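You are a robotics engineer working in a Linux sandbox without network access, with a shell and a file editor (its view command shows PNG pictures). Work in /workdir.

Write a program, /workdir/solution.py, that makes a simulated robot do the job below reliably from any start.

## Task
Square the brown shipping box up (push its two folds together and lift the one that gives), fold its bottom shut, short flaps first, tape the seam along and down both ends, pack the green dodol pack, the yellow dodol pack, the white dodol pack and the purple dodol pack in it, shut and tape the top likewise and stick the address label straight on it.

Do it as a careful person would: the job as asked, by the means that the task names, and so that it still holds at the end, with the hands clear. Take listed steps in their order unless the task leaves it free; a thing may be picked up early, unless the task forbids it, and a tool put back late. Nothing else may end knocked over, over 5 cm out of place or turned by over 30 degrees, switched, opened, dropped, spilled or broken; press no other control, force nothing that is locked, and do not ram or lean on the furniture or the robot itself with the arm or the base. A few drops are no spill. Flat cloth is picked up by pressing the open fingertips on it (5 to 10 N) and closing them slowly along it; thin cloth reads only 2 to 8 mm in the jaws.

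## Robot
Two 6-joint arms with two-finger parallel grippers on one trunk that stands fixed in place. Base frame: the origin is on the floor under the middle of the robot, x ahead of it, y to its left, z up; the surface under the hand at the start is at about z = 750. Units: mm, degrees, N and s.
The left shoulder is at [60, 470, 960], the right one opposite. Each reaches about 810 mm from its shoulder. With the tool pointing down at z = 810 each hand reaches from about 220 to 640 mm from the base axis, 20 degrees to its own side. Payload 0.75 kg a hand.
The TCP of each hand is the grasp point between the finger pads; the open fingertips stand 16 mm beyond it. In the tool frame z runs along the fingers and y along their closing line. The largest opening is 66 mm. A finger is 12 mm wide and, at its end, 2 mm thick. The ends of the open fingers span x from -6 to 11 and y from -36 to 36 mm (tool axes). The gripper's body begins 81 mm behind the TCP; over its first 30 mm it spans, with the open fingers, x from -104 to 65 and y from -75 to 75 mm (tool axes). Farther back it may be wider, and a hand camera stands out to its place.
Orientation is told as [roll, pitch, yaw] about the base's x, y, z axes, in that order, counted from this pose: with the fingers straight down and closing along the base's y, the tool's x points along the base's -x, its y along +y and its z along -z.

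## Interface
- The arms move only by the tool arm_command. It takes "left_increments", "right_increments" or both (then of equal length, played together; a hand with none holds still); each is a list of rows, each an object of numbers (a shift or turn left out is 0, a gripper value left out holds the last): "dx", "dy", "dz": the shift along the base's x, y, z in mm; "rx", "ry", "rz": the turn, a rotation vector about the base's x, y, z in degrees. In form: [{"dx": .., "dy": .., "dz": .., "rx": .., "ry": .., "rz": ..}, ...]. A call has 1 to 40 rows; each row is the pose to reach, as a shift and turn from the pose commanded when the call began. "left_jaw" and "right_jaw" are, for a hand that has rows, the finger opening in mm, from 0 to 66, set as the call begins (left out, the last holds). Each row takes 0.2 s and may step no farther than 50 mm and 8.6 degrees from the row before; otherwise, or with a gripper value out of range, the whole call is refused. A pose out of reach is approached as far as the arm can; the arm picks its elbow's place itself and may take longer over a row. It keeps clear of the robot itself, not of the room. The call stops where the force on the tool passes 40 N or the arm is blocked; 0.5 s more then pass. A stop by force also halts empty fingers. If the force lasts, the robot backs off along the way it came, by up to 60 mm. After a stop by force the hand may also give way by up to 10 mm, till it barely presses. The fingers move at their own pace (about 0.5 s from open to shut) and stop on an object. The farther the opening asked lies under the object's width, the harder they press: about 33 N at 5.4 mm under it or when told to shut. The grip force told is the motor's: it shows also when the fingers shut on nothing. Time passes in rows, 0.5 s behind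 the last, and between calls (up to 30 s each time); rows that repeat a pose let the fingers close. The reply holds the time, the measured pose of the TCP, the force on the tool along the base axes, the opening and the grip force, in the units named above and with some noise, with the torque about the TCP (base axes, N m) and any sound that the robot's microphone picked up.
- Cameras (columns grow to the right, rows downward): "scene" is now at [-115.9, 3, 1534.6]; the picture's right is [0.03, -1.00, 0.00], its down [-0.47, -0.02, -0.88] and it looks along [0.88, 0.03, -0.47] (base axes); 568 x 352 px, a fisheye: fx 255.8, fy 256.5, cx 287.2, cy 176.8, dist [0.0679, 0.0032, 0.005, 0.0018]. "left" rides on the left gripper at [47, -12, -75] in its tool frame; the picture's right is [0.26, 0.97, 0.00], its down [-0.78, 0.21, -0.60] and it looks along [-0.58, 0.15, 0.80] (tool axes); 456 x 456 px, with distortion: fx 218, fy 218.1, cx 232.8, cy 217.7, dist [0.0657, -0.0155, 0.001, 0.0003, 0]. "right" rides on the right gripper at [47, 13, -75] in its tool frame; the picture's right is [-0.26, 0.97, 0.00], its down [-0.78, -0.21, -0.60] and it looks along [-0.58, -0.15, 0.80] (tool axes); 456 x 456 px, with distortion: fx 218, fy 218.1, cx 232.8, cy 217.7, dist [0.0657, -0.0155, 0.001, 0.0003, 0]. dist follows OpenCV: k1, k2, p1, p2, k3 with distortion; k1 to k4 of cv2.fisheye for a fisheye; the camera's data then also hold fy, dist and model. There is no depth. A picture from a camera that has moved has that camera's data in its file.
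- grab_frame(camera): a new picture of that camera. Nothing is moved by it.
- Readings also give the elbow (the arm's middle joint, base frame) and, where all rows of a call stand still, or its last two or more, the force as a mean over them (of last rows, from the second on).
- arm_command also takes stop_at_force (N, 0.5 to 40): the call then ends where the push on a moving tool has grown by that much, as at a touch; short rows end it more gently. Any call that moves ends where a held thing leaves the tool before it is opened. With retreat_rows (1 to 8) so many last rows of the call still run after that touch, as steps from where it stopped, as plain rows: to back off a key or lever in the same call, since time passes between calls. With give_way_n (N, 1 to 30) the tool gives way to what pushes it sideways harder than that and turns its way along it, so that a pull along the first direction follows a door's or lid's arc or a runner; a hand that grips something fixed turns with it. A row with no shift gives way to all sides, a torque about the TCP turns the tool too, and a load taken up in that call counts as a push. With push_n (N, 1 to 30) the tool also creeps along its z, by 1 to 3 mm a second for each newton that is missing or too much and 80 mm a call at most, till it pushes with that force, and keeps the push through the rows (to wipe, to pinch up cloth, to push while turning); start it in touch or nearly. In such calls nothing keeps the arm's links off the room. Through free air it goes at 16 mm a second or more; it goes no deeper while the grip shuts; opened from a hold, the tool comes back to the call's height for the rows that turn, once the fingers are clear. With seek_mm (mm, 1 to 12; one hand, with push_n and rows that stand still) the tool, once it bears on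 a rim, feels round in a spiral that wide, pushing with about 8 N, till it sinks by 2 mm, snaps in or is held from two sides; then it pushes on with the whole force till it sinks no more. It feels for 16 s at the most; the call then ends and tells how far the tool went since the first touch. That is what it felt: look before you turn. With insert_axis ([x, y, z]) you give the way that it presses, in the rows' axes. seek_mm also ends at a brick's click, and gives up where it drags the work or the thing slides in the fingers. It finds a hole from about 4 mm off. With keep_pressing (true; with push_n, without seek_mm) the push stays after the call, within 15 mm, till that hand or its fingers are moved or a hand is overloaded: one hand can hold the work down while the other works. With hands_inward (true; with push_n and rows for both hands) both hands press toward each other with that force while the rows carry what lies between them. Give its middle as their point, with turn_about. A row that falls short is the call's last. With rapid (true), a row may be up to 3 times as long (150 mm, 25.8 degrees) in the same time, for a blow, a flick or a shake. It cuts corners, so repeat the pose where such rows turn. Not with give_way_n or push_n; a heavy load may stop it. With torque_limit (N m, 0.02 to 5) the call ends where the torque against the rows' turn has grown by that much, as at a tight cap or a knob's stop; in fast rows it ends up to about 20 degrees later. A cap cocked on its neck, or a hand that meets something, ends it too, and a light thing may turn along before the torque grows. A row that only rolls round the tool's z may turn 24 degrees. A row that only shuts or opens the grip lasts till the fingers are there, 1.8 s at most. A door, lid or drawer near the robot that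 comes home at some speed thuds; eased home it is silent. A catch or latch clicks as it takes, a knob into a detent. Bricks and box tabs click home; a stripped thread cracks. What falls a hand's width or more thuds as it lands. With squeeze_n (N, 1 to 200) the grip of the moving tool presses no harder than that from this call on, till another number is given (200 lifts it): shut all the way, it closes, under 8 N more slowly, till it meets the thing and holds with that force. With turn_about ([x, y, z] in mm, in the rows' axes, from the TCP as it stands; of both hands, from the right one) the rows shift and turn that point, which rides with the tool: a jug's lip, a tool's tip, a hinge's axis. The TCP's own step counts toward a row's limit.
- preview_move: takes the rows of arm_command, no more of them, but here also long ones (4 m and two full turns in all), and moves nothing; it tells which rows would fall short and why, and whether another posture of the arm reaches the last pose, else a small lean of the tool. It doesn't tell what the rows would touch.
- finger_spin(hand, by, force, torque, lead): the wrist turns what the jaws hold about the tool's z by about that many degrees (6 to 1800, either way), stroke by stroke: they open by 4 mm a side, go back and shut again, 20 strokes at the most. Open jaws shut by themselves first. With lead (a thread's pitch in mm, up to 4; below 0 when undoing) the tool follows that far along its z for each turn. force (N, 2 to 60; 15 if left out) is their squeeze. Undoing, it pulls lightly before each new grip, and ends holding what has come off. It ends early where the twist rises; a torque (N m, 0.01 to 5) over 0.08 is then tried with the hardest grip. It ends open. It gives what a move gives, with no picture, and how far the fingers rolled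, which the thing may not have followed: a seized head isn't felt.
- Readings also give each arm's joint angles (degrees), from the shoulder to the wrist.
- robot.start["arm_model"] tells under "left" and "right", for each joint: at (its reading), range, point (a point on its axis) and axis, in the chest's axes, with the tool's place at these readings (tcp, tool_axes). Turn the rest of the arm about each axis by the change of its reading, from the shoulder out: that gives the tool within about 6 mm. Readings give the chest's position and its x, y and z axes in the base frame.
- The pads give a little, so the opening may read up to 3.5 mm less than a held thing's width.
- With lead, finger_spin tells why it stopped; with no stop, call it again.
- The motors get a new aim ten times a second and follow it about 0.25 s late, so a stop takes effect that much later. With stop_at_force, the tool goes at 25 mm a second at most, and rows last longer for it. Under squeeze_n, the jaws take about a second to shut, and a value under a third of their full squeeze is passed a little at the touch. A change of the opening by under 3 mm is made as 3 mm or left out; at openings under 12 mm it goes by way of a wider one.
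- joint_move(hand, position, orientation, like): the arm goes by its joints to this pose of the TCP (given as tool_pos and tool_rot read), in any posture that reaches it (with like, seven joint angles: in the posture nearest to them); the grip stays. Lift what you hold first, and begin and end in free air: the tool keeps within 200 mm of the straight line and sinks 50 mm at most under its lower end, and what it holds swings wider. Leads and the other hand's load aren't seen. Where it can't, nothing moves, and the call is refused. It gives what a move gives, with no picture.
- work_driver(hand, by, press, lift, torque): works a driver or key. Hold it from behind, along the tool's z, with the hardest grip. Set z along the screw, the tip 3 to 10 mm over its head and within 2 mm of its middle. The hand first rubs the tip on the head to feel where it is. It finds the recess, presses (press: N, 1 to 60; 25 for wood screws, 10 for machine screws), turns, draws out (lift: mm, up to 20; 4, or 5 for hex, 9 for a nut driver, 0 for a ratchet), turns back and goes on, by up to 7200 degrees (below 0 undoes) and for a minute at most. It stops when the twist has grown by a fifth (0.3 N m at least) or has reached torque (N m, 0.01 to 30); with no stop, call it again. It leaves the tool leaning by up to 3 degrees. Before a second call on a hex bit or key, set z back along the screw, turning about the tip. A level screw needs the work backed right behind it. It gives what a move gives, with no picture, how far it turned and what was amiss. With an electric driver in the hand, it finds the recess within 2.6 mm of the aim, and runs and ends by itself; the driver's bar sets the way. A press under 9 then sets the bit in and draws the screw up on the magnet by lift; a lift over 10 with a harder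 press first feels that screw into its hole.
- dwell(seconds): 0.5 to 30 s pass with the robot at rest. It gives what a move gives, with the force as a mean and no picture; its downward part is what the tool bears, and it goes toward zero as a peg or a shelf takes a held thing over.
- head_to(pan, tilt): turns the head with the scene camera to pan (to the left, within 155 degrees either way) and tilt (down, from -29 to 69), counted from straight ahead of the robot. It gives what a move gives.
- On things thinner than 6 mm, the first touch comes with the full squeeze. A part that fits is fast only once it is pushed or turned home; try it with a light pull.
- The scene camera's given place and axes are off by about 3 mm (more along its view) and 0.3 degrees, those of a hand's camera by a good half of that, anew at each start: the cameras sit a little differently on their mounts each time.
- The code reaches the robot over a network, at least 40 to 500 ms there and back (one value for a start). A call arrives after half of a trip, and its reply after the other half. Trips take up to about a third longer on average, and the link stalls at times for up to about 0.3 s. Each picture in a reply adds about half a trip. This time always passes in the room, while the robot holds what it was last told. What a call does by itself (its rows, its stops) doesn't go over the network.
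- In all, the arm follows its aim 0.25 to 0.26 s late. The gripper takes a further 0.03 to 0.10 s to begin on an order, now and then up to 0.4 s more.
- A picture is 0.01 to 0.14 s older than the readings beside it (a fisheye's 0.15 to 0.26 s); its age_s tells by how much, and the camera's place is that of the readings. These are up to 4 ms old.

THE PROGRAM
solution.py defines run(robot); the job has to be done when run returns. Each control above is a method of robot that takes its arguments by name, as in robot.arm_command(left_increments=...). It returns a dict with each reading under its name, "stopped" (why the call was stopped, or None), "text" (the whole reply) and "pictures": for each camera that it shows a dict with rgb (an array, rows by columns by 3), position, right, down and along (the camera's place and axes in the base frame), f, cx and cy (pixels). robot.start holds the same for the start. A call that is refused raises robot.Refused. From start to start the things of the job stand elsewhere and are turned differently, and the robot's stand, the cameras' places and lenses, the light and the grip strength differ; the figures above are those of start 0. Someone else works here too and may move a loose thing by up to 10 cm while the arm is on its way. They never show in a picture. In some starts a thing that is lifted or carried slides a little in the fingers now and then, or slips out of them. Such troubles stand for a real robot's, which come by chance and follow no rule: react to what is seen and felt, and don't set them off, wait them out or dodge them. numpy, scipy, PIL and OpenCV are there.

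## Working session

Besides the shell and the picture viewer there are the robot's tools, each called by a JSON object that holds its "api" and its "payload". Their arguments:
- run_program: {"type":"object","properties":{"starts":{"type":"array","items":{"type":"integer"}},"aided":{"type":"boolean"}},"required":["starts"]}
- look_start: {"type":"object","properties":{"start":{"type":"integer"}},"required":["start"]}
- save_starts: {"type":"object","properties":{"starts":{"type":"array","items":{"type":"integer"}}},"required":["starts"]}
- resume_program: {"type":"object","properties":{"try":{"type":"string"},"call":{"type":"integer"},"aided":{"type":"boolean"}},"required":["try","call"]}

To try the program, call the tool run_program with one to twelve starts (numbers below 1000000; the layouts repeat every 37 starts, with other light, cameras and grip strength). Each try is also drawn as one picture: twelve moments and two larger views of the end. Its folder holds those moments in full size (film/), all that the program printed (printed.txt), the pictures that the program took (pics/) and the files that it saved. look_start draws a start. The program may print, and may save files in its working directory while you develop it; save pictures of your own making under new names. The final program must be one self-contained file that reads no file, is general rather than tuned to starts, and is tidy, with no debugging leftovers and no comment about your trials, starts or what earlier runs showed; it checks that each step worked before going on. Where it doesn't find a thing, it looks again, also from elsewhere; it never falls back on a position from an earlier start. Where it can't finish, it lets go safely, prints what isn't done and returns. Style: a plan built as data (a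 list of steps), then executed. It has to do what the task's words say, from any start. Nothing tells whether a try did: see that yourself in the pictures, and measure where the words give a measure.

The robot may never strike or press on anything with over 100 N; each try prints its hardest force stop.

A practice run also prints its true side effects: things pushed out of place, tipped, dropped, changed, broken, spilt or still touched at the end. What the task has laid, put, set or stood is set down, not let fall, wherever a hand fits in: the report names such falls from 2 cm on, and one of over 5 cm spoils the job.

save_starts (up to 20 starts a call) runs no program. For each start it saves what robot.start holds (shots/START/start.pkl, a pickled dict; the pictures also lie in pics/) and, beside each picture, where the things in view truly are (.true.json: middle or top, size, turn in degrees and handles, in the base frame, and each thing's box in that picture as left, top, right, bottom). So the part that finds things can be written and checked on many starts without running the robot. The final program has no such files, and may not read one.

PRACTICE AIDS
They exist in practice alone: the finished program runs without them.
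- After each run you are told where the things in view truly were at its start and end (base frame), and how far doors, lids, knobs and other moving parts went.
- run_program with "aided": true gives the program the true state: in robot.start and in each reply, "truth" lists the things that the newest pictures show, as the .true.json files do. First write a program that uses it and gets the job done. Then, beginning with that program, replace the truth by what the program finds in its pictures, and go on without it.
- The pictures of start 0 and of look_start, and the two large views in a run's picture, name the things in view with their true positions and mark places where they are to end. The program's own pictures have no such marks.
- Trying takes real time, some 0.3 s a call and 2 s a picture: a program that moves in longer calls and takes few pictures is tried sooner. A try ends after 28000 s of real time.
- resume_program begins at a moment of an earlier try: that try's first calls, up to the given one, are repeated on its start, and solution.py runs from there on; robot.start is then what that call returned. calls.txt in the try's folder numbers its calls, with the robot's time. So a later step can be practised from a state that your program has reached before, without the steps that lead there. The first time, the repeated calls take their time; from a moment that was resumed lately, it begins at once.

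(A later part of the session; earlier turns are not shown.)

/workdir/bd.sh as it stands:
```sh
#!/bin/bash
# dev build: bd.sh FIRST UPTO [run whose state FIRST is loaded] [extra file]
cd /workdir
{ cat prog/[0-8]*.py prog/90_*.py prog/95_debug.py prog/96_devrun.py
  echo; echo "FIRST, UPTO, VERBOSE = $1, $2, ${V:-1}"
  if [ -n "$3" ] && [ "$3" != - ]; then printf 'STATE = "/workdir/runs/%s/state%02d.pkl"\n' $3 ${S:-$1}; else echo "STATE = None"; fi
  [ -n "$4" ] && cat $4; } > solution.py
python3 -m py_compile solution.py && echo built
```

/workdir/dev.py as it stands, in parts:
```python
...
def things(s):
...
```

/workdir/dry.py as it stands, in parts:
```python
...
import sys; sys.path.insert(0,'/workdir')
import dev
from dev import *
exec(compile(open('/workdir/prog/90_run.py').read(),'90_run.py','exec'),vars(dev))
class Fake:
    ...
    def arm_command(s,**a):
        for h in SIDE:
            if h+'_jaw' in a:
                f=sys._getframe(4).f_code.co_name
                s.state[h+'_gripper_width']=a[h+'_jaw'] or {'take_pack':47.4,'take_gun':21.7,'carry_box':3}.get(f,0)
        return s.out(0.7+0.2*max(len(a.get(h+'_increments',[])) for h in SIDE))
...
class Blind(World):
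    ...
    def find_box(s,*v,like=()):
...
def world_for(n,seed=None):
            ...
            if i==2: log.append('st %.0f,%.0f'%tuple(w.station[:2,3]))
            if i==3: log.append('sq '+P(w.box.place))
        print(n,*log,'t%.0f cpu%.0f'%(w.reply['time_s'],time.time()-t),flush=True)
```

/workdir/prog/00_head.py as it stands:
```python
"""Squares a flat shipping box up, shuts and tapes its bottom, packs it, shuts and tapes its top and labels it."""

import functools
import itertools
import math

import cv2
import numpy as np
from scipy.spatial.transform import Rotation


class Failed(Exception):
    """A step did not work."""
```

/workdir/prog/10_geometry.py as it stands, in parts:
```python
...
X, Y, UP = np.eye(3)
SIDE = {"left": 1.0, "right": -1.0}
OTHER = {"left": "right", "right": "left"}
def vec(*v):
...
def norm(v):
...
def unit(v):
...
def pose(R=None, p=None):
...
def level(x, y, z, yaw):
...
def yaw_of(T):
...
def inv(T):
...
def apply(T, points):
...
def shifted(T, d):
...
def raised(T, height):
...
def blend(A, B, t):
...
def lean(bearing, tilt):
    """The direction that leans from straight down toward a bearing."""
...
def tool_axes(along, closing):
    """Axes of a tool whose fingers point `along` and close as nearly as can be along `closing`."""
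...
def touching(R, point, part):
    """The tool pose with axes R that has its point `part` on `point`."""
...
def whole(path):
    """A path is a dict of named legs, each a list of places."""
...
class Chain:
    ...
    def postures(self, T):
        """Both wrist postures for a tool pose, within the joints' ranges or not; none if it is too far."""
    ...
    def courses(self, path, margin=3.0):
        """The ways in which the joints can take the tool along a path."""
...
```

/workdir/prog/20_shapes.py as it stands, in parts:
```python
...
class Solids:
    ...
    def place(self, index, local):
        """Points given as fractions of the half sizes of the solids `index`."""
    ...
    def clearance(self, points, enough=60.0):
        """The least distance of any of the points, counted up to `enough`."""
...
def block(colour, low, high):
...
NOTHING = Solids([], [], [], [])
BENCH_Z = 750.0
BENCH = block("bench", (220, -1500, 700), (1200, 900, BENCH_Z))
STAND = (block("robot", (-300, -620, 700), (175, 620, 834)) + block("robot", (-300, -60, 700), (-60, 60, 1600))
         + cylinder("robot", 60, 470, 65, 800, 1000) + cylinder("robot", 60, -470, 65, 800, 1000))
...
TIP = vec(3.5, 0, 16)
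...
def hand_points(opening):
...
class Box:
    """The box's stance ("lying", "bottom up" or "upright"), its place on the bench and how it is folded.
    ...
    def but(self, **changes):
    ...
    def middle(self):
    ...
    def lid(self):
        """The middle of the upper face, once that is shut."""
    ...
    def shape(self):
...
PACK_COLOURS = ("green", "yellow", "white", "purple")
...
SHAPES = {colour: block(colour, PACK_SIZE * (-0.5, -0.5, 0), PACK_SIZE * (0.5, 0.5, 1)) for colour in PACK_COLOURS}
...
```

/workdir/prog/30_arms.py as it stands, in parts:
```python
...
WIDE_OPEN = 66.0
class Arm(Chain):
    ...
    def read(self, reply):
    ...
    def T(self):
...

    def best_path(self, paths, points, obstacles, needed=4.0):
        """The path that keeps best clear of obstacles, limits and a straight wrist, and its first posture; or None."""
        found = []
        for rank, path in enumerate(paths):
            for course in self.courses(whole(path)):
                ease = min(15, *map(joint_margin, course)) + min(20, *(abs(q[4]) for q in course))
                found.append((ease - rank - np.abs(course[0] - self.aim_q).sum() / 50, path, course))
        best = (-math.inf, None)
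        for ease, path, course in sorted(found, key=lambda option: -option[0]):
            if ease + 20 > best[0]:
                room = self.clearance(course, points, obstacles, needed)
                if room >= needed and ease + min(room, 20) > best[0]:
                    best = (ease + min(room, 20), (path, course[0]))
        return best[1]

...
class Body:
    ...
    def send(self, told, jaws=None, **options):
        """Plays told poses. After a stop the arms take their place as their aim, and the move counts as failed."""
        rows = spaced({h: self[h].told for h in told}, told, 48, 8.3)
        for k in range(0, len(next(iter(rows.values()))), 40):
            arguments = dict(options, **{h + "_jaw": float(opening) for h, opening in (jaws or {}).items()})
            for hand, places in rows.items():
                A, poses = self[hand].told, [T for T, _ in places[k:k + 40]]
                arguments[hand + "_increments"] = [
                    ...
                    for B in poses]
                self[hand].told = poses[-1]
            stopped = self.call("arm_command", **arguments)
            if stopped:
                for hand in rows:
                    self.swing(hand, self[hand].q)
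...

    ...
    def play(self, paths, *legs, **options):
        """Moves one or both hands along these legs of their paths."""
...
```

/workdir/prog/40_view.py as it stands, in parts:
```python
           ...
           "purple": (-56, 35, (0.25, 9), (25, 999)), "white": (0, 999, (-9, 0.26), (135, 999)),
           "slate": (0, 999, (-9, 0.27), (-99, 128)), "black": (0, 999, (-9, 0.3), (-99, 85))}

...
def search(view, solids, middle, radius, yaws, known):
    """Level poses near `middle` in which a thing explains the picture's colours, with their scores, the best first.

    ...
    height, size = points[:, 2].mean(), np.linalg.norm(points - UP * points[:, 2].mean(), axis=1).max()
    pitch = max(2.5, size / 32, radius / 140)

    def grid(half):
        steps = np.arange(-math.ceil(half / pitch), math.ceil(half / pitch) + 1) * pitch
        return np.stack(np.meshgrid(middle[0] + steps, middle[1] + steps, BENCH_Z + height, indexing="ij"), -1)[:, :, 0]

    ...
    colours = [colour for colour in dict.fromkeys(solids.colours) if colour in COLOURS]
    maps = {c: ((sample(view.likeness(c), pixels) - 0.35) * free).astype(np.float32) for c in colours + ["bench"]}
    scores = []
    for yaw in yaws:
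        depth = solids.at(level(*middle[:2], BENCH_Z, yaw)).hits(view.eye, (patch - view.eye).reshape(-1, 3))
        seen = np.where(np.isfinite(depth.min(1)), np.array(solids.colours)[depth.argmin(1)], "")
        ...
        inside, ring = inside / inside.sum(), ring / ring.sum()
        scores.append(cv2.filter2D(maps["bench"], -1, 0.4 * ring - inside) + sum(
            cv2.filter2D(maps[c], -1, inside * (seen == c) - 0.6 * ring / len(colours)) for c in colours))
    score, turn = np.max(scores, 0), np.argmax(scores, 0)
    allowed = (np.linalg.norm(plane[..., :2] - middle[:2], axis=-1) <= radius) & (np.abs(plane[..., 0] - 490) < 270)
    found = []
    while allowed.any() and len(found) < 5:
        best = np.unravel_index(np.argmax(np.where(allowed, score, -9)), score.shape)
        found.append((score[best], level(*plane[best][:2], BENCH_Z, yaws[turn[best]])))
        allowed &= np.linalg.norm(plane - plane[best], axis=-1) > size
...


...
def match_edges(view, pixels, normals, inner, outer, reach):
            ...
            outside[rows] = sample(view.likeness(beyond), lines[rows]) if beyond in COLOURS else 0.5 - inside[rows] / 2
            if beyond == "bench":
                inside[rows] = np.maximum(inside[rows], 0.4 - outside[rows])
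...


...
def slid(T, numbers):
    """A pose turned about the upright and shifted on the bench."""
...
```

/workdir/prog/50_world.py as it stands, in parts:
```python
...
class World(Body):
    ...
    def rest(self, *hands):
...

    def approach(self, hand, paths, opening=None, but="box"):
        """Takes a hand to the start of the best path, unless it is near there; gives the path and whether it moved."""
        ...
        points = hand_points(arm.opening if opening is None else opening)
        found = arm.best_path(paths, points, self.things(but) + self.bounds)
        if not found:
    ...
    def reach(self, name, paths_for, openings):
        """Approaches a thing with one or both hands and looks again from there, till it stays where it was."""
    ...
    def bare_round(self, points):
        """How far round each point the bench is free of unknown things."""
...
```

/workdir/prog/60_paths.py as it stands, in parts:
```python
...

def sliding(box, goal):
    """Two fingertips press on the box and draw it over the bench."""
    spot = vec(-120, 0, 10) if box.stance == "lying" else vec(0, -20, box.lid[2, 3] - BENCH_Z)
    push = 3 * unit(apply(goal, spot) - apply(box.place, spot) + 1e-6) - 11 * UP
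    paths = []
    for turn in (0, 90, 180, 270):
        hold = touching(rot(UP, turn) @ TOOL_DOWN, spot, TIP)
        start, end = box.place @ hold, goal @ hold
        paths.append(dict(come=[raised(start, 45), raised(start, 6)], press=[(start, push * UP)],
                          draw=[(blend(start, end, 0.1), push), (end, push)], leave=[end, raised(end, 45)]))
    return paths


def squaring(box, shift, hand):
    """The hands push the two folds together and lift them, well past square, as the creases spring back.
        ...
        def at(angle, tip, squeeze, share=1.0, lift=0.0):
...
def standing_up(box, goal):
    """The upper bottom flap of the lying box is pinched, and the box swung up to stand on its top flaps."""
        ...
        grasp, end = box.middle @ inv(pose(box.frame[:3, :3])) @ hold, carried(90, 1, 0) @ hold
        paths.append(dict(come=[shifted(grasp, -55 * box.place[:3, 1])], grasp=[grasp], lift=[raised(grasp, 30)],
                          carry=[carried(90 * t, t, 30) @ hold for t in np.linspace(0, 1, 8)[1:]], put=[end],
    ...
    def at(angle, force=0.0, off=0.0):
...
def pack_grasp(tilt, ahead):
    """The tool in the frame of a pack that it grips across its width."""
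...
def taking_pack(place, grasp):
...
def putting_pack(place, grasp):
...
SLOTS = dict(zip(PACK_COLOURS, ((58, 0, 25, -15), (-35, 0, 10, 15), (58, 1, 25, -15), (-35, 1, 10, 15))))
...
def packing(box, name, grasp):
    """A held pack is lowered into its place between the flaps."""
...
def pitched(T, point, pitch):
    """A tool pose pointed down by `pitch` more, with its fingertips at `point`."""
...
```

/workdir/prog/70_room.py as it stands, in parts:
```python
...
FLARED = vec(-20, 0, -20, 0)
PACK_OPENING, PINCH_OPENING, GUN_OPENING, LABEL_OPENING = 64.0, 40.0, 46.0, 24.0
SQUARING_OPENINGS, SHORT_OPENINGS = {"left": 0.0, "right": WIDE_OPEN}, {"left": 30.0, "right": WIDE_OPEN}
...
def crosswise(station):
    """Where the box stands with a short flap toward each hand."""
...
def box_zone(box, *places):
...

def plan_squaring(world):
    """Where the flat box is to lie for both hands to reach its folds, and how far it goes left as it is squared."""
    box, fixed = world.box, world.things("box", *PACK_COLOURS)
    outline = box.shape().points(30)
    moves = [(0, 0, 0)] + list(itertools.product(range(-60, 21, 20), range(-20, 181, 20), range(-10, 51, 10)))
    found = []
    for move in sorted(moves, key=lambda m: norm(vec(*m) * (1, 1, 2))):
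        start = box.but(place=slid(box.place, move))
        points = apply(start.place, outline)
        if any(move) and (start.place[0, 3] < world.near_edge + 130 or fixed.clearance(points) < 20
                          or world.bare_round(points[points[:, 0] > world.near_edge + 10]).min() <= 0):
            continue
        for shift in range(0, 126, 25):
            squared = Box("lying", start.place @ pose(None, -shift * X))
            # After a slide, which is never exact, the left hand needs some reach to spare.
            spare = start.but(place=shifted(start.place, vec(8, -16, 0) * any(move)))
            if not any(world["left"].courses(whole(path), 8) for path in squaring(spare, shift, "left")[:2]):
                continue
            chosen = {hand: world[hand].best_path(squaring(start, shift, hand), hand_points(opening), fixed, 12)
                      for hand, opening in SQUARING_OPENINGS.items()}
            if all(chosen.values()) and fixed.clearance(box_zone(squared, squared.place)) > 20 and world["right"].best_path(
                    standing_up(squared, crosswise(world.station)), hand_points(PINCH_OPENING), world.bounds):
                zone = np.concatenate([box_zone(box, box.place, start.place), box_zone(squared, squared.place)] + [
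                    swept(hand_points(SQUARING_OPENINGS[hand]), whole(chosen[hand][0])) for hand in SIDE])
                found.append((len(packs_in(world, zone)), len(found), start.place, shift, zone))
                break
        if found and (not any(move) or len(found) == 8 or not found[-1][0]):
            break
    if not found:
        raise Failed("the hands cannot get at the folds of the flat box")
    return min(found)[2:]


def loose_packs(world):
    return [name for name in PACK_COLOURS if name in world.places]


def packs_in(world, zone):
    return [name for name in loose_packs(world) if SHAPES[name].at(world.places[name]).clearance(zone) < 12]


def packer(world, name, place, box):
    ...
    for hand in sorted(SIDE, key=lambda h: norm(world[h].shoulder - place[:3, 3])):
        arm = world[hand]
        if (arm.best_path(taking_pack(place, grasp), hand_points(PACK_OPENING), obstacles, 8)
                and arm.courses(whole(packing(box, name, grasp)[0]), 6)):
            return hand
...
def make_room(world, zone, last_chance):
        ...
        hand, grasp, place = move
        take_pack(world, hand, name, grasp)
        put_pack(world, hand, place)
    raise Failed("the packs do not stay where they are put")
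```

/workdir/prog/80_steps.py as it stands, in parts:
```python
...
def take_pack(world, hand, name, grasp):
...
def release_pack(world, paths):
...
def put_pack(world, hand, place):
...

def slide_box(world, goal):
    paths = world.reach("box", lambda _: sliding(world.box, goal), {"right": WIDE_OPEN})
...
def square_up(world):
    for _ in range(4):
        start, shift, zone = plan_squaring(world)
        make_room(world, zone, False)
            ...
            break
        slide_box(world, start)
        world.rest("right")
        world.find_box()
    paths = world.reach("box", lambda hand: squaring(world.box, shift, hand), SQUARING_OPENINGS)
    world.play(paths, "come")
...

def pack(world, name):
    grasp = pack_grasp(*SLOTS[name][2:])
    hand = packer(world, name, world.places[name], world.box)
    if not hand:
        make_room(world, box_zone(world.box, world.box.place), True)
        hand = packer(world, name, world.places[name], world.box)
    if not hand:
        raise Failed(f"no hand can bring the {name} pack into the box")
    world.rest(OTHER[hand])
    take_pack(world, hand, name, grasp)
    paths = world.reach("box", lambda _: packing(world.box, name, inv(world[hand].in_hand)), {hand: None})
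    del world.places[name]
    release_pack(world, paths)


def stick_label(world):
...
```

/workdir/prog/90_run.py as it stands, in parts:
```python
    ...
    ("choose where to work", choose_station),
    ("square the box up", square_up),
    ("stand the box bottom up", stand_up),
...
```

View /workdir/v/a.png

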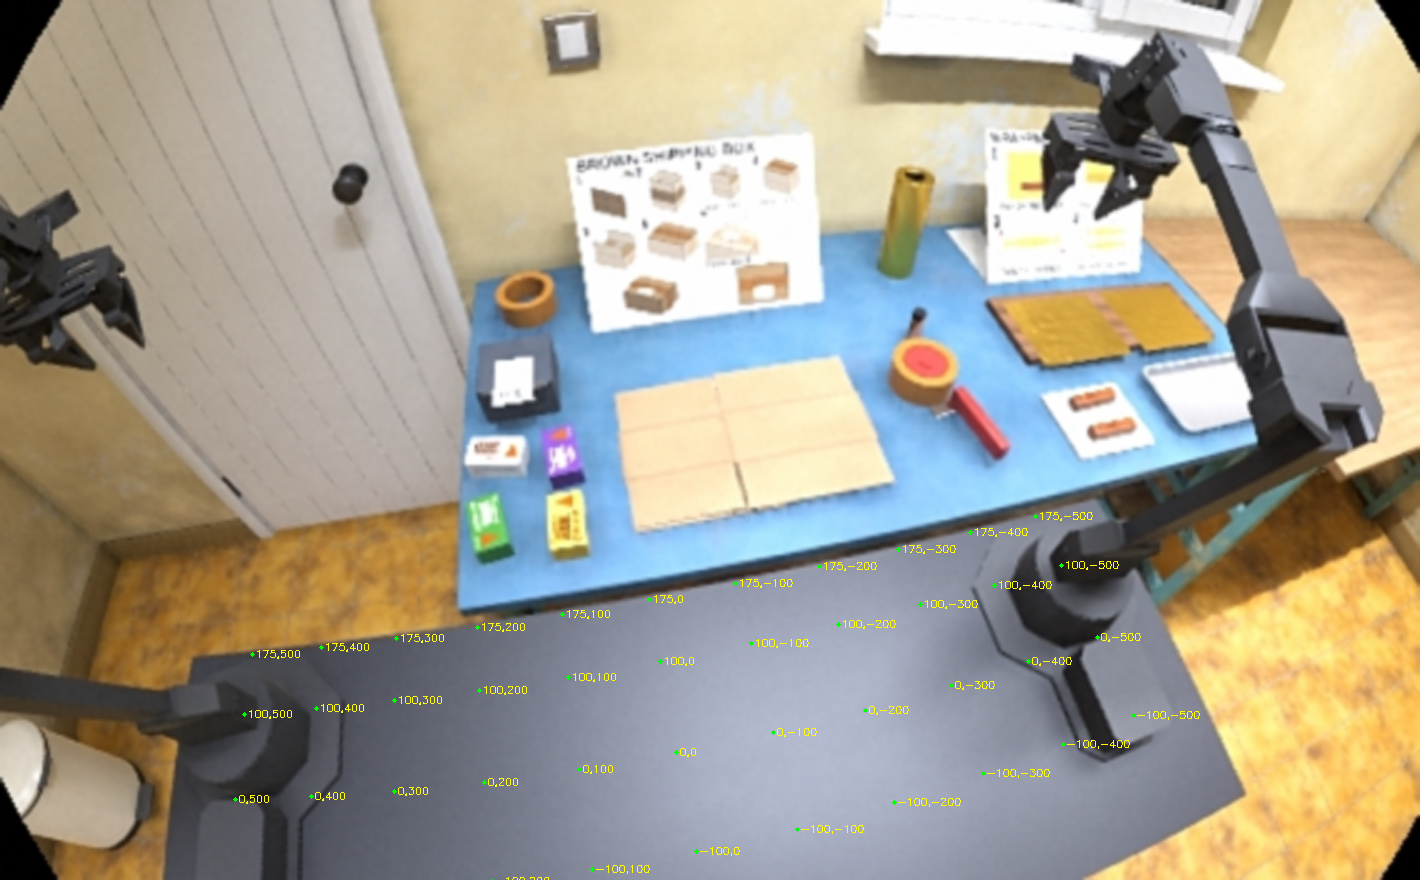

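```bash
cd /workdir; cp -r prog old/prog_benchparking; python3 - <<'E'
import re
def sub(f,a,b,n=1):
    s=open('prog/'+f).read(); assert s.count(a)>=1,(f,a); open('prog/'+f,'w').write(s.replace(a,b) if n==0 else s.replace(a,b,n))
sub('20_shapes.py','''BENCH_Z = 750.0
''','''BENCH_Z, DECK_Z = 750.0, 834.0
''')
sub('20_shapes.py','''STAND = (block("robot", (-300, -620, 700), (175, 620, 834)) + block("robot", (-300, -60, 700), (-60, 60, 1600))''',
'''STAND = (block("deck", (-300, -620, 700), (180, 620, DECK_Z)) + block("robot", (-300, -60, 700), (-190, 60, 1600))''')
sub('40_view.py','''"slate": (0, 999, (-9, 0.27), (-99, 128)), "black": (0, 999, (-9, 0.3), (-99, 85))}''',
'''"slate": (0, 999, (-9, 0.27), (-99, 128)), "black": (0, 999, (-9, 0.3), (-99, 85)),
           "deck": (0, 999, (-9, 0.27), (-99, 165))}
# What things may stand on, by its height: its colour and how far it goes along x.
GROUNDS = {BENCH_Z: ("bench", 220, 760), DECK_Z: ("deck", -180, 180)}''')
s=open('prog/40_view.py').read()
s=s.replace('''    pitch = max(2.5, size / 32, radius / 140)
''','''    pitch, (ground, nearest, farthest) = max(2.5, size / 32, radius / 140), GROUNDS[round(middle[2])]
''').replace('middle[1] + steps, BENCH_Z + height','middle[1] + steps, middle[2] + height').replace('colours + ["bench"]}','colours + [ground]}')
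s=s.replace('level(*middle[:2], BENCH_Z, yaw)','level(*middle, yaw)').replace('cv2.filter2D(maps["bench"]','cv2.filter2D(maps[ground]')
s=s.replace('''    allowed = (np.linalg.norm(plane[..., :2] - middle[:2], axis=-1) <= radius) & (np.abs(plane[..., 0] - 490) < 270)
''','''    allowed = np.linalg.norm(plane[..., :2] - middle[:2], axis=-1) <= radius
    allowed &= (plane[..., 0] > nearest) & (plane[..., 0] < farthest)
''').replace('level(*plane[best][:2], BENCH_Z, yaws','level(*plane[best][:2], middle[2], yaws')
s=s.replace('if beyond == "bench":','if beyond in ("bench", "deck"):')
open('prog/40_view.py','w').write(s)
sub('30_arms.py','''            if stopped:
                for hand in rows:''','''            stopped = stopped or next(iter(re.findall(r"the arm would meet [^;]*|out of reach", self.reply["text"])[-1:]), None)
            if stopped:
                for hand in rows:''')
sub('00_head.py','import math\n','import math\nimport re\n')
s=open('prog/70_room.py').read()
s=s[:s.index('def plan_squaring')]+'''def plan_squaring(world):
    """Where the flat box is to lie for both hands to reach its folds, and how far it goes left as it is squared."""
    box, fixed = world.box, world.things("box")
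    outline = box.shape().points(30)
    moves = [(0, 0, 0)] + list(itertools.product(range(-60, 21, 20), range(-20, 181, 20), range(-10, 51, 10)))
    for move in sorted(moves, key=lambda m: norm(vec(*m) * (1, 1, 2))):
        start = box.but(place=slid(box.place, move))
        points = apply(start.place, outline)
        if any(move) and (start.place[0, 3] < world.near_edge + 130 or fixed.clearance(points) < 20
                          or world.bare_round(points[points[:, 0] > world.near_edge + 10]).min() <= 0):
            continue
        # After a slide, which is never exact, the left hand needs some reach to spare.
        spare = start.but(place=shifted(start.place, vec(8, -16, 0) * any(move)))
        for shift in range(0, 126, 25):
            squared = Box("lying", start.place @ pose(None, -shift * X))
            if (any(world["left"].courses(whole(path), 8) for path in squaring(spare, shift, "left")[:2])
                    and all(world[hand].best_path(squaring(start, shift, hand), hand_points(opening), fixed, 12)
                            for hand, opening in SQUARING_OPENINGS.items())
                    and fixed.clearance(box_zone(squared, squared.place, crosswise(world.station))) > 20
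                    and world["right"].best_path(standing_up(squared, crosswise(world.station)),
                                                 hand_points(PINCH_OPENING), world.bounds)):
                return start.place, shift
    raise Failed("the hands cannot get at the folds of the flat box")


def waiting_place(name, hand):
    """Where on the robot's deck a pack waits, so that the bench is free for the box."""
    row, column = divmod(PACK_COLOURS.index(name), 2)
    return level(60 - 100 * row, SIDE[hand] * (80 + 130 * column), DECK_Z, -90 * SIDE[hand])


def plan_taking(world, grasps, goal_paths):
    """A pack, a hand and one of its `grasps` with which it can be taken and then brought along `goal_paths`."""
    for needed, hand, (name, grasp) in itertools.product((8, 2), SIDE, grasps):
        arm, obstacles, points = world[hand], world.things(name) + world.bounds, hand_points(PACK_OPENING)
        if (arm.best_path(taking_pack(world.places[name], grasp), points, obstacles, needed)
                and any(arm.courses(whole(path), 6) for path in goal_paths(name, hand, grasp))):
            return name, hand, grasp
    return None


'''
s=s.replace('''def plan_squaring(world)''','''def plan_squaring(world)''')
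open('prog/70_room.py','w').write(s)

sub('80_steps.py','''    arm = world[hand]
    paths = world.reach(name, lambda _: taking_pack''','''    arm = world[hand]
    world.rest(OTHER[hand])
    paths = world.reach(name, lambda _: taking_pack''')
sub('80_steps.py','''def slide_box(world, goal):''','''def put_aside(world, names=PACK_COLOURS):
    """Takes packs from the bench to their waiting places."""
    while names := [name for name in names if name in world.places and world.places[name][2, 3] < DECK_Z - 1]:
        move = plan_taking(world, [(name, pack_grasp(tilt, 0)) for tilt in (10, 25, 40) for name in names],
                           lambda name, hand, grasp: putting_pack(waiting_place(name, hand), grasp))
        if not move:
            raise Failed(f"no hand can take the {names[0]} pack")
        name, hand, grasp = move
        take_pack(world, hand, name, grasp)
        put_pack(world, hand, waiting_place(name, hand))
    world.rest(*SIDE)


def slide_box(world, goal):''')
s=open('prog/80_steps.py').read()
s=re.sub(r' +make_room\(world, .*\n','',s).replace('start, shift, zone = plan','start, shift = plan')
a=s.index('    grasp = pack_grasp(*SLOTS[name][2:])'); b=s.index('    take_pack(world, hand, name, grasp)\n    paths = world.reach("box"')
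s=s[:a]+'''    grasps = [(name, pack_grasp(*SLOTS[name][2:]))]
    if not plan_taking(world, grasps, lambda name, _, grasp: packing(world.box, name, grasp)):
        put_aside(world, [name])
    move = plan_taking(world, grasps, lambda name, _, grasp: packing(world.box, name, grasp))
    if not move:
        raise Failed(f"no hand can bring the {name} pack into the box")
    _, hand, grasp = move
'''+s[b:]
open('prog/80_steps.py','w').write(s)
sub('90_run.py','''    ("square the box up"''','''    ("put the packs aside", put_aside),
    ("square the box up"''')
sub('../dry.py',"if i==3: log","if i==4: log")
E
python3 dry.py 26 23 36 20 2>&1 | grep -v -i "gimbal\|as_euler"
```

```text
26 st 385,-40 l:g>60,80,-90 l:y>60,210,-90 l:p>-40,210,-90 FAILED put the packs aside: the left hand has no room or no reach at the white t81 cpu1
  self.reply = getattr(self.robot, name)(**arguments)
23 st 370,-45 l:g>60,80,-90 l:y>60,210,-90 l:w>-40,80,-90 l:p>-40,210,-90 slide 472,-350,-113>412,-290,-73 sq 390,-219,-73 t959 cpu8
36 st 355,-65 l:g>60,80,-90 l:y>60,210,-90 l:w>-40,80,-90 l:p>-40,210,-90 slide 482,-318,-105>422,-278,-75 sq 409,-230,-75 FAILED shut the top: the left hand has no room or no reach at the box t743 cpu6
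20 st 385,-40 l:g>60,80,-90 l:y>60,210,-90 l:w>-40,80,-90 l:p>-40,210,-90 sq 438,-89,-85 t929 cpu5
```

```bash
cd /workdir; sed -i 's/itertools.product((8, 2), SIDE, grasps)/itertools.product((9, 4.5), SIDE, grasps)/' prog/70_room.py; sed -i 's/^import dev$/import warnings; warnings.simplefilter("ignore")\nimport dev/' dry.py; time python3 dry.py all 2>&1 | sed 's/l:\([gywp]\)>[^ ]*/\1/g; s/r:\([gywp]\)>[^ ]*/R\1/g'
```

```text
0 st 385,-40 g y w p sq 400,-190,-73 FAILED stand the box bottom up: no free way for the right hand to [ 245. -237.  915.] t195 cpu1
1 st 385,-40 g y w p sq 445,-127,-102 t920 cpu5
2 st 370,-45 g y w p slide 440,-277,-90>440,-257,-80 sq 436,-233,-80 t939 cpu5
3 st 385,-40 g y w p slide 490,-177,-90>470,-177,-90 sq 470,-152,-90 t966 cpu5
4 st 385,-40 g y w p slide 490,-177,-90>470,-177,-90 sq 470,-152,-90 t950 cpu5
5 st 385,-40 g y w p slide 440,-177,-90>440,-177,-80 sq 440,-177,-80 t948 cpu6
6 st 385,-40 g y w p slide 456,-292,-121>416,-272,-81 sq 408,-222,-81 t957 cpu7
7 st 385,-40 g y w FAILED put the packs aside: no hand can take the purple pack t76 cpu0
8 st 385,-40 g y w p slide 504,-154,-67>504,-154,-57 sq 504,-154,-57 t948 cpu6
9 st 385,-40 g y w p slide 444,-295,-93>424,-275,-73 sq 395,-179,-73 t960 cpu6
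10 st 385,-40 g y w Rp slide 498,-247,-107>478,-227,-77 sq 462,-154,-77 t990 cpu7
11 st 385,-40 g y w p slide 490,-277,-90>470,-257,-70 sq 461,-234,-70 t957 cpu6
12 st 385,-40 g y w p slide 440,-206,-98>420,-166,-98 sq 420,-166,-98 t956 cpu6
13 st 385,-40 g y w p sq 478,-184,-58 t912 cpu5
14 st 385,-40 g y w p slide 495,-243,-112>475,-223,-82 sq 471,-198,-82 t970 cpu7
15 st 385,-40 g y w p sq 496,-171,-82 t926 cpu5
16 st 385,-40 g y w p slide 483,-157,-95>463,-157,-95 FAILED square the box up: the right hand has no room or no reach at the box t118 cpu1
17 st 385,-40 y g p w FAILED put the packs aside: the left hand has no room or no reach at the white t94 cpu1
18 st 385,-40 w p FAILED put the packs aside: no hand can take the green pack t61 cpu0
19 st 385,-40 y w p FAILED put the packs aside: no hand can take the green pack t87 cpu1
20 st 385,-40 g y w p sq 438,-89,-85 t929 cpu5
21 st 385,-40 g y w p sq 448,-51,-81 t923 cpu5
22 st 385,-40 y g w p sq 383,-104,-87 t908 cpu5
23 st 370,-45 y g w p slide 472,-350,-113>412,-290,-73 sq 390,-219,-73 t954 cpu8
24 st 385,-40 g y w Rp slide 491,-244,-118>451,-204,-88 sq 450,-179,-88 t987 cpu6
25 st 385,-40 g y w Rp sq 390,-209,-81 t964 cpu4
26 st 385,-40 g y p w FAILED put the packs aside: the left hand has no room or no reach at the white t98 cpu1
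27 st 385,-40 g y w p slide 502,-184,-97>482,-184,-87 FAILED square the box up: the right hand has no room or no reach at the box t119 cpu1
28 st 385,-40 g y w p slide 517,-208,-91>517,-168,-81 FAILED square the box up: the right hand has no room or no reach at the box t128 cpu2
29 st 385,-40 g y w p sq 490,-102,-90 t924 cpu4
30 st 385,-40 g y w p slide 450,-219,-65>430,-199,-65 sq 430,-199,-65 t950 cpu6
31 st 385,-40 g y w p slide 508,-259,-109>488,-219,-79 sq 473,-145,-79 t949 cpu6
32 st 385,-40 g y w p slide 452,-87,-87>432,-87,-87 FAILED square the box up: the right hand has no room or no reach at the box t118 cpu1
33 st 385,-40 g y w p slide 448,-190,-111>448,-190,-91 sq 448,-190,-91 t953 cpu5
34 st 385,-40 g y w p slide 447,-222,-76>447,-182,-76 sq 440,-158,-76 t955 cpu7
35 st 385,-40 g y w FAILED put the packs aside: no hand can take the purple pack t80 cpu0
36 st 355,-65 g y w p slide 482,-318,-105>422,-278,-75 sq 409,-230,-75 FAILED shut the top: the left hand has no room or no reach at the box t743 cpu6
real	2m38.496s
user	2m37.871s
sys	0m0.280s
```

```bash
cd /workdir
./bd.sh 0 99 -
```

```text
built
```

{"api": "run_program", "payload": {"starts": [20], "aided": true}}

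```text
start 20: the program ran to its end; ended at 308 s after 101 calls; force stops 0; side effects: order soursop is still touched; order ginger is still touched; order coconut is still touched; order yam is still touched; picture: runs/061_start20/film.png
truly, at the start (base frame, mm): brown shipping box middle [432.0, -9.0, 752.0], turned -85.0 degrees; green dodol pack middle [311.0, 299.0, 768.0], turned 112.0 degrees; brown shipping box inside top [390.0, -13.0, 833.0], turned -85.0 degrees; yellow dodol pack middle [347.0, 173.0, 768.0], turned 86.0 degrees; white dodol pack middle [416.0, 288.0, 768.0], turned -13.0 degrees; purple dodol pack middle [472.0, 182.0, 768.0], turned -49.0 degrees; address label middle [576.0, 194.0, 825.0], turned -87.0 degrees; brown shipping box left bottom flap middle [344.0, 14.0, 758.0], turned to 0.0 degrees (shut 90.0, open 0.0); brown shipping box front bottom flap middle [343.0, -16.0, 752.0], turned to 0.0 degrees (shut 90.0, open 0.0); brown shipping box left wall middle [429.0, 21.0, 758.0], turned to 2.0 degrees (shut 90.0, open 0.0); brown shipping box back bottom flap middle [356.0, -176.0, 761.0], turned to 0.0 degrees (shut 90.0, open 0.0); brown shipping box back wall middle [444.0, -169.0, 761.0], turned to 178.0 degrees (shut 90.0, open 0.0); brown shipping box left top flap middle [514.0, 27.0, 758.0], turned to 0.0 degrees (shut 90.0, open 0.0); brown shipping box front top flap middle [520.0, -2.0, 752.0], turned to 0.0 degrees (shut 90.0, open 0.0); brown shipping box back top flap middle [533.0, -162.0, 761.0], turned to 0.0 degrees (shut 90.0, open 0.0); label feeder middle [614.0, 195.0, 787.0], turned -87.0 degrees
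truly, at the end (base frame, mm): green dodol pack middle [58.0, 78.0, 851.0], turned 90.0 degrees; brown shipping box inside top [390.0, -13.0, 833.0], turned -85.0 degrees; yellow dodol pack middle [58.0, 209.0, 851.0], turned 90.0 degrees; white dodol pack middle [-42.0, 81.0, 851.0], turned -90.0 degrees; purple dodol pack middle [-39.0, 209.0, 851.0], turned -89.0 degrees; address label middle [576.0, 194.0, 825.0], turned -87.0 degrees; dodol bar middle [388.0, -672.0, 769.0], turned -87.0 degrees; dodol bar middle [322.0, -672.0, 769.0], turned -90.0 degrees
truly, parts that move: brown shipping box left bottom flap turns from 90 (shut) to 0 (open) degrees: 0 at the start, 0 to 0 on the way, 0 at the end; brown shipping box front bottom flap turns from 90 (shut) to 0 (open) degrees: 0 at the start, 0 to 0 on the way, 0 at the end; brown shipping box left wall turns from 90 (shut) to 0 (open) degrees: 2 at the start, 2 to 2 on the way, 2 at the end; brown shipping box back bottom flap turns from 90 (shut) to 0 (open) degrees: 0 at the start, 0 to 0 on the way, 0 at the end; brown shipping box back wall turns from 90 (shut) to 0 (open) degrees: 178 at the start, 178 to 178 on the way, 178 at the end; brown shipping box left top flap turns from 90 (shut) to 0 (open) degrees: 0 at the start, 0 to 0 on the way, 0 at the end; brown shipping box front top flap turns from 90 (shut) to 0 (open) degrees: 0 at the start, 0 to 0 on the way, 0 at the end; brown shipping box back top flap turns from 90 (shut) to 0 (open) degrees: 0 at the start, 0 to 0 on the way, 0 at the end
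0 find the things call 6 t 15 cpu 5 
    7 box l 437 -87 -85 sq 2 [0 0 0 0]
1 measure the arms' errors call 49 t 182 cpu 9 
2 choose where to work call 49 t 182 cpu 0 
    51 green 2.2 3.7 -0.6
    60 green 1.1 2.1 -1.2
    62 yellow 2.3 3.1 -0.3
    71 yellow 1.6 2.3 0.4
    74 white 2.6 4.0 0.1
    84 white 1.0 4.9 -0.3
    86 purple 1.9 2.8 -0.1
    96 purple 0.8 1.8 -0.4
3 put the packs aside call 98 t 306 cpu 3 
FAILED 98 the right hand has no room or no reach at the box [('square_up', 1742), ('slide_box', 1705), ('reach', 1130), ('approach', 1118)] []
box l 439 -86 -86 sq 2 [0 0 0 0]
```

```bash
cd /workdir; cat > exp/q1.py <<'E'
import sys; sys.path.insert(0,'/workdir')
from dry import *
for n,name in ((7,'purple'),(18,'green'),(19,'green'),(35,'purple')):
    w=world_for(n); P=w.places[name]
    print(n,name,P[:2,3],yaw_of(P).__round__(), {k:(T[:2,3].round().tolist(),round(yaw_of(T))) for k,T in w.places.items() if k!='gun'})
    for hand in SIDE:
        for tilt in (0,10,25,40,55):
            out=[]
            for path in taking_pack(P,pack_grasp(tilt,0)):
                cs=w[hand].courses(whole(path))
                out.append([ (round(w[hand].clearance(c,hand_points(64),w.things(name)+w.bounds)), round(w[hand].clearance(c,hand_points(64),w.things(*PACK_COLOURS)+w.bounds))) for c in cs] or ('far' if not all(w[hand].postures(T) for T in whole(path)) else w[hand].postures(path['grasp'][0])[0].round().tolist()))
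            print('  ',hand,tilt,out)
E
python3 exp/q1.py
```

```text
7 purple [562. 144.] 77 {'green': ([404.0, 206.0], 175), 'yellow': ([367.0, 120.0], -174), 'white': ([538.0, 252.0], 139), 'purple': ([562.0, 144.0], 77), 'feeder': ([697.0, 205.0], 25)}
   left 0 [[33.0, 68.0, 28.0, -0.0, 83.0, 110.0], [33.0, 68.0, 28.0, -0.0, 83.0, -70.0]]
   left 10 ['far', [(3, 3), (3, 3)]]
   left 25 ['far', [(1, 1), (1, 1)]]
   left 40 ['far', [(-2, -2), (-2, -2)]]
   left 55 ['far', [(-16, -14), (-16, -14)]]
   right 0 ['far', 'far']
   right 10 ['far', 'far']
   right 25 ['far', 'far']
   right 40 ['far', 'far']
   right 55 ['far', 'far']
18 green [380. 142.] -3 {'green': ([380.0, 142.0], -3), 'yellow': ([391.0, 72.0], -178), 'white': ([498.0, 142.0], 3), 'purple': ([498.0, 48.0], 6), 'feeder': ([650.0, 107.0], 0)}
   left 0 [[(4, 26)], [(4, 26)]]
   left 10 [[(4, 24), (4, 24)], [(1, 24)]]
   left 25 [[(3, 23), (3, 23)], [(0, 23), (0, 23)]]
   left 40 [[(1, 23), (1, 23)], [37.0, 59.0, 56.0, 21.0, 99.0, -149.0]]
   left 55 [[(0, 24), (0, 24)], 'far']
   right 0 ['far', 'far']
   right 10 ['far', 'far']
   right 25 ['far', 'far']
   right 40 ['far', 'far']
   right 55 ['far', 'far']
19 green [579.  98.] -106 {'green': ([579.0, 98.0], -106), 'yellow': ([356.0, 136.0], 172), 'white': ([512.0, 193.0], 3), 'purple': ([493.0, 93.0], -104), 'feeder': ([705.0, 138.0], -12)}
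   left 0 ['far', 'far']
   left 10 ['far', 'far']
   left 25 ['far', 'far']
   left 40 ['far', 'far']
   left 55 ['far', 'far']
   right 0 ['far', 'far']
   right 10 ['far', 'far']
   right 25 ['far', 'far']
   right 40 ['far', 'far']
   right 55 ['far', 'far']
35 purple [525. 136.] -114 {'green': ([387.0, 252.0], -12), 'yellow': ([352.0, 153.0], 82), 'white': ([552.0, 238.0], 5), 'purple': ([525.0, 136.0], -114), 'feeder': ([667.0, 114.0], -20)}
   left 0 [[(4, 4)], [(4, 4)]]
   left 10 [[(4, 4), (4, 4)], [(3, 3), (3, 3)]]
   left 25 [[(0, 0), (0, 0)], 'far']
   left 40 [[(0, 0), (0, 0)], 'far']
   left 55 [[(-16, 1), (-16, 1)], 'far']
   right 0 ['far', 'far']
   right 10 ['far', 'far']
   right 25 ['far', 'far']
   right 40 ['far', 'far']
   right 55 ['far', 'far']
```

```bash
cd /workdir; cat > ed.py <<'E'
import re
def sub(f,a,b,n=1):
    f=[x for x in __import__('glob').glob('/workdir/prog/%s*'%f)][0]
    s=open(f).read(); assert s.count(a)>=1,(f,a); open(f,'w').write(s.replace(a,b) if n==0 else s.replace(a,b,n))
def fn(f,name,text):
    """replaces a top-level function or a method (with its indentation) by text"""
    f=[x for x in __import__('glob').glob('/workdir/prog/%s*'%f)][0]
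    s=open(f).read(); m=re.search(r'^( *)def %s\(.*?\n(?=\n*(?:^\1\S|^\S|\Z))(?<!,\n)'%name,s,re.M|re.S); assert m,(f,name)
    rest=s[m.end():]
    open(f,'w').write(s[:m.start()]+(text.strip('\n')+'\n'+rest if text.strip() else rest.lstrip('\n')))
E
python3 - <<'E'
from ed import *
fn('60','sliding','''
def sliding(box, goal):
    """Two fingertips press on the box and draw it over the bench."""
    flat, paths = box.stance == "lying", []
    for offset, (tilt, bearing), side in itertools.product((-50, 50, -120, 120) if flat else (0,),
                                                           ((0, 90), (20, 90), (20, 0), (20, 180)), (1, -1)):
        spot = vec(offset, 0, 11) if flat else vec(0, -20, box.lid[2, 3] - BENCH_Z)
        push = 3 * unit(apply(goal, spot) - apply(box.place, spot) + 1e-6) - 11 * UP
        hold = touching(tool_axes(lean(bearing, tilt), side * lean(bearing + 90, 90)), spot, TIP)
        start, end = box.place @ hold, goal @ hold
        paths.append(dict(come=[raised(start, 45), raised(start, 6)], press=[(start, push * UP)],
                          draw=[(blend(start, end, 0.1), push), (end, push)], leave=[end, raised(end, 45)]))
    return paths
''')
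sub('60','''paths.append(dict(come=[shifted(grasp, -55 * box.place[:3, 1])], grasp=[grasp], lift=[raised(grasp, 30)],''',
'''paths.append(dict(come=[pitched(grasp, apply(grasp, TIP) - 55 * box.place[:3, 1], 10)], grasp=[grasp],
                          lift=[raised(grasp, 30)],''')
fn('60','pack_grasp','''
def pack_grasp(tilt, ahead, askew=0):
    """The tool in the frame of a pack that it grips across its width. Gripped askew, the pack turns into line."""
    return pose(tool_axes(lean(askew, tilt), lean(askew + 90, 90)), (ahead, 0, 30))
''')
fn('70','waiting_place','''
def waiting_place(world, hand):
    """A free place on the robot's deck, where a pack can wait while the box needs the bench."""
    for y, x in itertools.product((80, 210), (60, -40)):
        place = level(x, y * SIDE[hand], DECK_Z, -90 * SIDE[hand])
        if world.things().clearance(SHAPES["white"].at(place).points()) > 20:
            return place
    raise Failed("there is no room to put a pack aside")
''')
fn('70','plan_taking','''
def plan_taking(world, names, grips, goal_paths):
    """A pack, a hand and a grip with which it can be taken and then brought along `goal_paths`; or None."""
    for needed, hand, grip, name in itertools.product((8, 4), SIDE, grips, names):
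        arm, obstacles, points = world[hand], world.things(name) + world.bounds, hand_points(pack_opening(grip))
        if (arm.best_path(taking_pack(world.places[name], pack_grasp(*grip)), points, obstacles, needed)
                and any(arm.courses(whole(path), 6) for path in goal_paths(hand, pack_grasp(*grip[:2])))):
            return name, hand, grip
    return None


def pack_opening(grip):
    return WIDE_OPEN if grip[2] else 61.0
''')
sub('70','PACK_OPENING, PINCH_OPENING, GUN_OPENING, LABEL_OPENING = 64.0, 40.0','PINCH_OPENING, GUN_OPENING, LABEL_OPENING = 40.0')
sub('70','hand_points(PINCH_OPENING), world.bounds))','hand_points(PINCH_OPENING), world.bounds, 14))')
sub('70','range(-60, 21, 20)','range(-60, 41, 20)')
fn('80','take_pack','''
def take_pack(world, name, hand, grip):
    world.rest(OTHER[hand])
    paths = world.reach(name, lambda _: taking_pack(world.places[name], pack_grasp(*grip)), {hand: pack_opening(grip)})
    world.play(paths, "come", "grasp", step=12)
    if not 43 < world.grip(hand, 0, squeeze=12) < 51:
        raise Failed(f"the {name} pack is not square between the fingers")
    world[hand].hold(name, inv(pack_grasp(*grip[:2])))
    world.play(paths, "lift", step=12)
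''')
fn('80','put_aside','''
def put_aside(world, names=PACK_COLOURS):
    """Takes packs from the bench to their waiting places."""
    grips = [(tilt, ahead, askew) for askew in (0, 12, -12, 22, -22) for ahead in (0, -18, 18) for tilt in (10, 25, 40)]
    while names := [name for name in names if name in world.places and world.places[name][2, 3] < DECK_Z - 1]:
        move = plan_taking(world, names, grips, lambda hand, grasp: putting_pack(waiting_place(world, hand), grasp))
        if not move:
            raise Failed(f"no hand can take the {names[0]} pack")
        take_pack(world, *move)
        put_pack(world, move[1], waiting_place(world, move[1]))
    world.rest(*SIDE)
''')
fn('80','slide_box','''
def slide_box(world, goal):
    hand = world.handy(sliding(world.box, goal), WIDE_OPEN, "box")
    paths = world.reach("box", lambda _: sliding(world.box, goal), {hand: WIDE_OPEN})
    world.play(paths, "come")
    world.play(paths, "press", "draw", step=6, turn=2)
    world.play(paths, "leave", step=10)
    world.box.place = goal
    world.rest(hand)
    world.find_box()
''')
sub('80','''        slide_box(world, start)
        world.rest("right")
        world.find_box()
''','''        slide_box(world, start)
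''')
fn('80','pack','''
def pack(world, name):
    def plan():
        return plan_taking(world, [name], [SLOTS[name][2:] + (0,)], lambda _, grasp: packing(world.box, name, grasp))

    if not plan():
        put_aside(world, [name])
    if not (move := plan()):
        raise Failed(f"no hand can bring the {name} pack into the box")
    hand = move[1]
    take_pack(world, *move)
    paths = world.reach("box", lambda _: packing(world.box, name, inv(world[hand].in_hand)), {hand: None})
    del world.places[name]
    release_pack(world, paths)
''')
sub('50','''    def approach(self''','''    def handy(self, paths, opening, name):
        """A hand that has room and reach for one of these paths."""
        for needed, hand in itertools.product((15, 4), ("right", "left")):
            if self[hand].best_path(paths, hand_points(opening), self.things(name) + self.bounds, needed):
                return hand
        raise Failed(f"neither hand has room and reach at the {name}")

    def approach(self''')
sub('50','found = arm.best_path(paths, points, self.things(but) + self.bounds)','found = arm.best_path(paths, points, self.things(but) + self.bounds, 1)')
sub('30','def best_path(self, paths, points, obstacles, needed=4.0)','def best_path(self, paths, points, obstacles, needed)')
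E
sed -i "s/f=sys._getframe(4)/f=sys._getframe(4)/" dry.py; tail -45 prog/70_room.py | head -30; time python3 dry.py 0 7 16 17 18 19 26 27 28 32 35 36 2>&1 | sed 's/l:\([gywp]\)>[^ ]*/\1/g; s/r:\([gywp]\)>[^ ]*/R\1/g'
```

```text
    outline = box.shape().points(30)
    moves = [(0, 0, 0)] + list(itertools.product(range(-60, 41, 20), range(-20, 181, 20), range(-10, 51, 10)))
    for move in sorted(moves, key=lambda m: norm(vec(*m) * (1, 1, 2))):
        start = box.but(place=slid(box.place, move))
        points = apply(start.place, outline)
        if any(move) and (start.place[0, 3] < world.near_edge + 130 or fixed.clearance(points) < 20
                          or world.bare_round(points[points[:, 0] > world.near_edge + 10]).min() <= 0):
            continue
        # After a slide, which is never exact, the left hand needs some reach to spare.
        spare = start.but(place=shifted(start.place, vec(8, -16, 0) * any(move)))
        for shift in range(0, 126, 25):
            squared = Box("lying", start.place @ pose(None, -shift * X))
            if (any(world["left"].courses(whole(path), 8) for path in squaring(spare, shift, "left")[:2])
                    and all(world[hand].best_path(squaring(start, shift, hand), hand_points(opening), fixed, 12)
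                            for hand, opening in SQUARING_OPENINGS.items())
                    and fixed.clearance(box_zone(squared, squared.place, crosswise(world.station))) > 20
                    and world["right"].best_path(standing_up(squared, crosswise(world.station)),
                                                 hand_points(PINCH_OPENING), world.bounds, 14)):
                return start.place, shift
    raise Failed("the hands cannot get at the folds of the flat box")


def waiting_place(world, hand):
    """A free place on the robot's deck, where a pack can wait while the box needs the bench."""
    for y, x in itertools.product((80, 210), (60, -40)):
        place = level(x, y * SIDE[hand], DECK_Z, -90 * SIDE[hand])
        if world.things().clearance(SHAPES["white"].at(place).points()) > 20:
            return place
    raise Failed("there is no room to put a pack aside")

0 st 385,-40 g y w p slide 422,-262,-73>422,-262,-83 sq 416,-212,-83 t948 cpu5
7 st 385,-40 g y w p slide 430,-160,-77>430,-140,-77 sq 430,-140,-77 t948 cpu5
16 st 385,-40 g y w p slide 483,-157,-95>463,-157,-95 sq 463,-157,-95 t947 cpu5
17 st 385,-40 y g w p sq 440,-127,-90 t930 cpu4
18 st 385,-40 w p g y slide 490,-226,-114>470,-206,-84 sq 468,-181,-84 t946 cpu7
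19 st 385,-40 y w p FAILED put the packs aside: no hand can take the green pack t86 cpu1
26 st 385,-40 g y p w sq 440,-152,-90 t933 cpu5
27 st 385,-40 g y w p slide 502,-184,-97>482,-184,-87 sq 481,-159,-87 t948 cpu5
28 st 385,-40 g y w p slide 517,-208,-91>517,-168,-81 sq 513,-143,-81 t957 cpu5
32 st 385,-40 g y w p slide 452,-87,-87>432,-87,-87 sq 432,-87,-87 t945 cpu5
35 st 385,-40 g y w p sq 453,-133,-81 t925 cpu4
36 st 355,-65 g y w p slide 482,-318,-105>422,-278,-75 sq 396,-181,-75 FAILED shut the top: the left hand has no room or no reach at the box t735 cpu5
real	0m57.693s
user	0m57.583s
sys	0m0.146s
```

```bash
cd /workdir; cat > exp/q1.py <<'E'
import sys; sys.path.insert(0,'/workdir')
from dry import *
for n,name in ((19,'green'),):
    w=world_for(n); P=w.places[name]
    for k in PACK_COLOURS:
        if k!=name: del w.places[k]
    for hand in ('left',):
      for askew in (0,12,22,30):
        for tilt in (25,33,40,50):
            out=[]
            for path in taking_pack(P,pack_grasp(tilt,0,askew))[:1]:
                cs=w[hand].courses(whole(path))
                out.append([ (round(w[hand].clearance(c,hand_points(66),w.things(name))), round(w[hand].clearance(c,hand_points(66),w.bounds)),c[0].round().tolist()) for c in cs] or ('far' if not all(w[hand].postures(T) for T in whole(path)) else w[hand].postures(path['grasp'][0])[0].round().tolist()))
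            print('  ',hand,askew,tilt,out)
E
python3 exp/q1.py
```

```text
   left 0 25 ['far']
   left 0 33 ['far']
   left 0 40 ['far']
   left 0 50 ['far']
   left 12 25 [[29.0, 70.0, 29.0, 24.0, 72.0, -71.0]]
   left 12 33 [[(1, 23, [23.0, 57.0, 47.0, 34.0, 69.0, -81.0]), (1, 23, [23.0, 57.0, 47.0, -146.0, -69.0, 99.0])]]
   left 12 40 [[(0, 23, [21.0, 56.0, 52.0, 42.0, 66.0, -89.0]), (0, 23, [21.0, 56.0, 52.0, -138.0, -66.0, 91.0])]]
   left 12 50 [[(-8, 23, [17.0, 57.0, 57.0, 55.0, 65.0, -101.0]), (-8, 23, [17.0, 57.0, 57.0, -125.0, -65.0, 79.0])]]
   left 22 25 [[(0, 23, [27.0, 53.0, 49.0, 23.0, 65.0, -65.0]), (0, 23, [27.0, 53.0, 49.0, -157.0, -65.0, 115.0])]]
   left 22 33 [[(2, 23, [24.0, 50.0, 59.0, 34.0, 58.0, -75.0]), (2, 23, [24.0, 50.0, 59.0, -146.0, -58.0, 105.0])]]
   left 22 40 [[(0, 23, [22.0, 49.0, 65.0, 45.0, 54.0, -86.0]), (0, 23, [22.0, 49.0, 65.0, -135.0, -54.0, 94.0])]]
   left 22 50 [[(1, 23, [18.0, 50.0, 71.0, 61.0, 53.0, -102.0]), (1, 23, [18.0, 50.0, 71.0, -119.0, -53.0, 78.0])]]
   left 30 25 [[(0, 23, [28.0, 50.0, 56.0, 22.0, 59.0, -57.0]), (0, 23, [28.0, 50.0, 56.0, -158.0, -59.0, 123.0])]]
   left 30 33 [[(3, 23, [25.0, 47.0, 66.0, 33.0, 50.0, -69.0]), (3, 23, [25.0, 47.0, 66.0, -147.0, -50.0, 111.0])]]
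   left 30 40 [[(0, 23, [23.0, 45.0, 73.0, 46.0, 45.0, -82.0]), (0, 23, [23.0, 45.0, 73.0, -134.0, -45.0, 98.0])]]
   left 30 50 [[(1, 23, [20.0, 45.0, 80.0, 67.0, 44.0, -103.0]), (1, 23, [20.0, 45.0, 80.0, -113.0, -44.0, 77.0])]]
```

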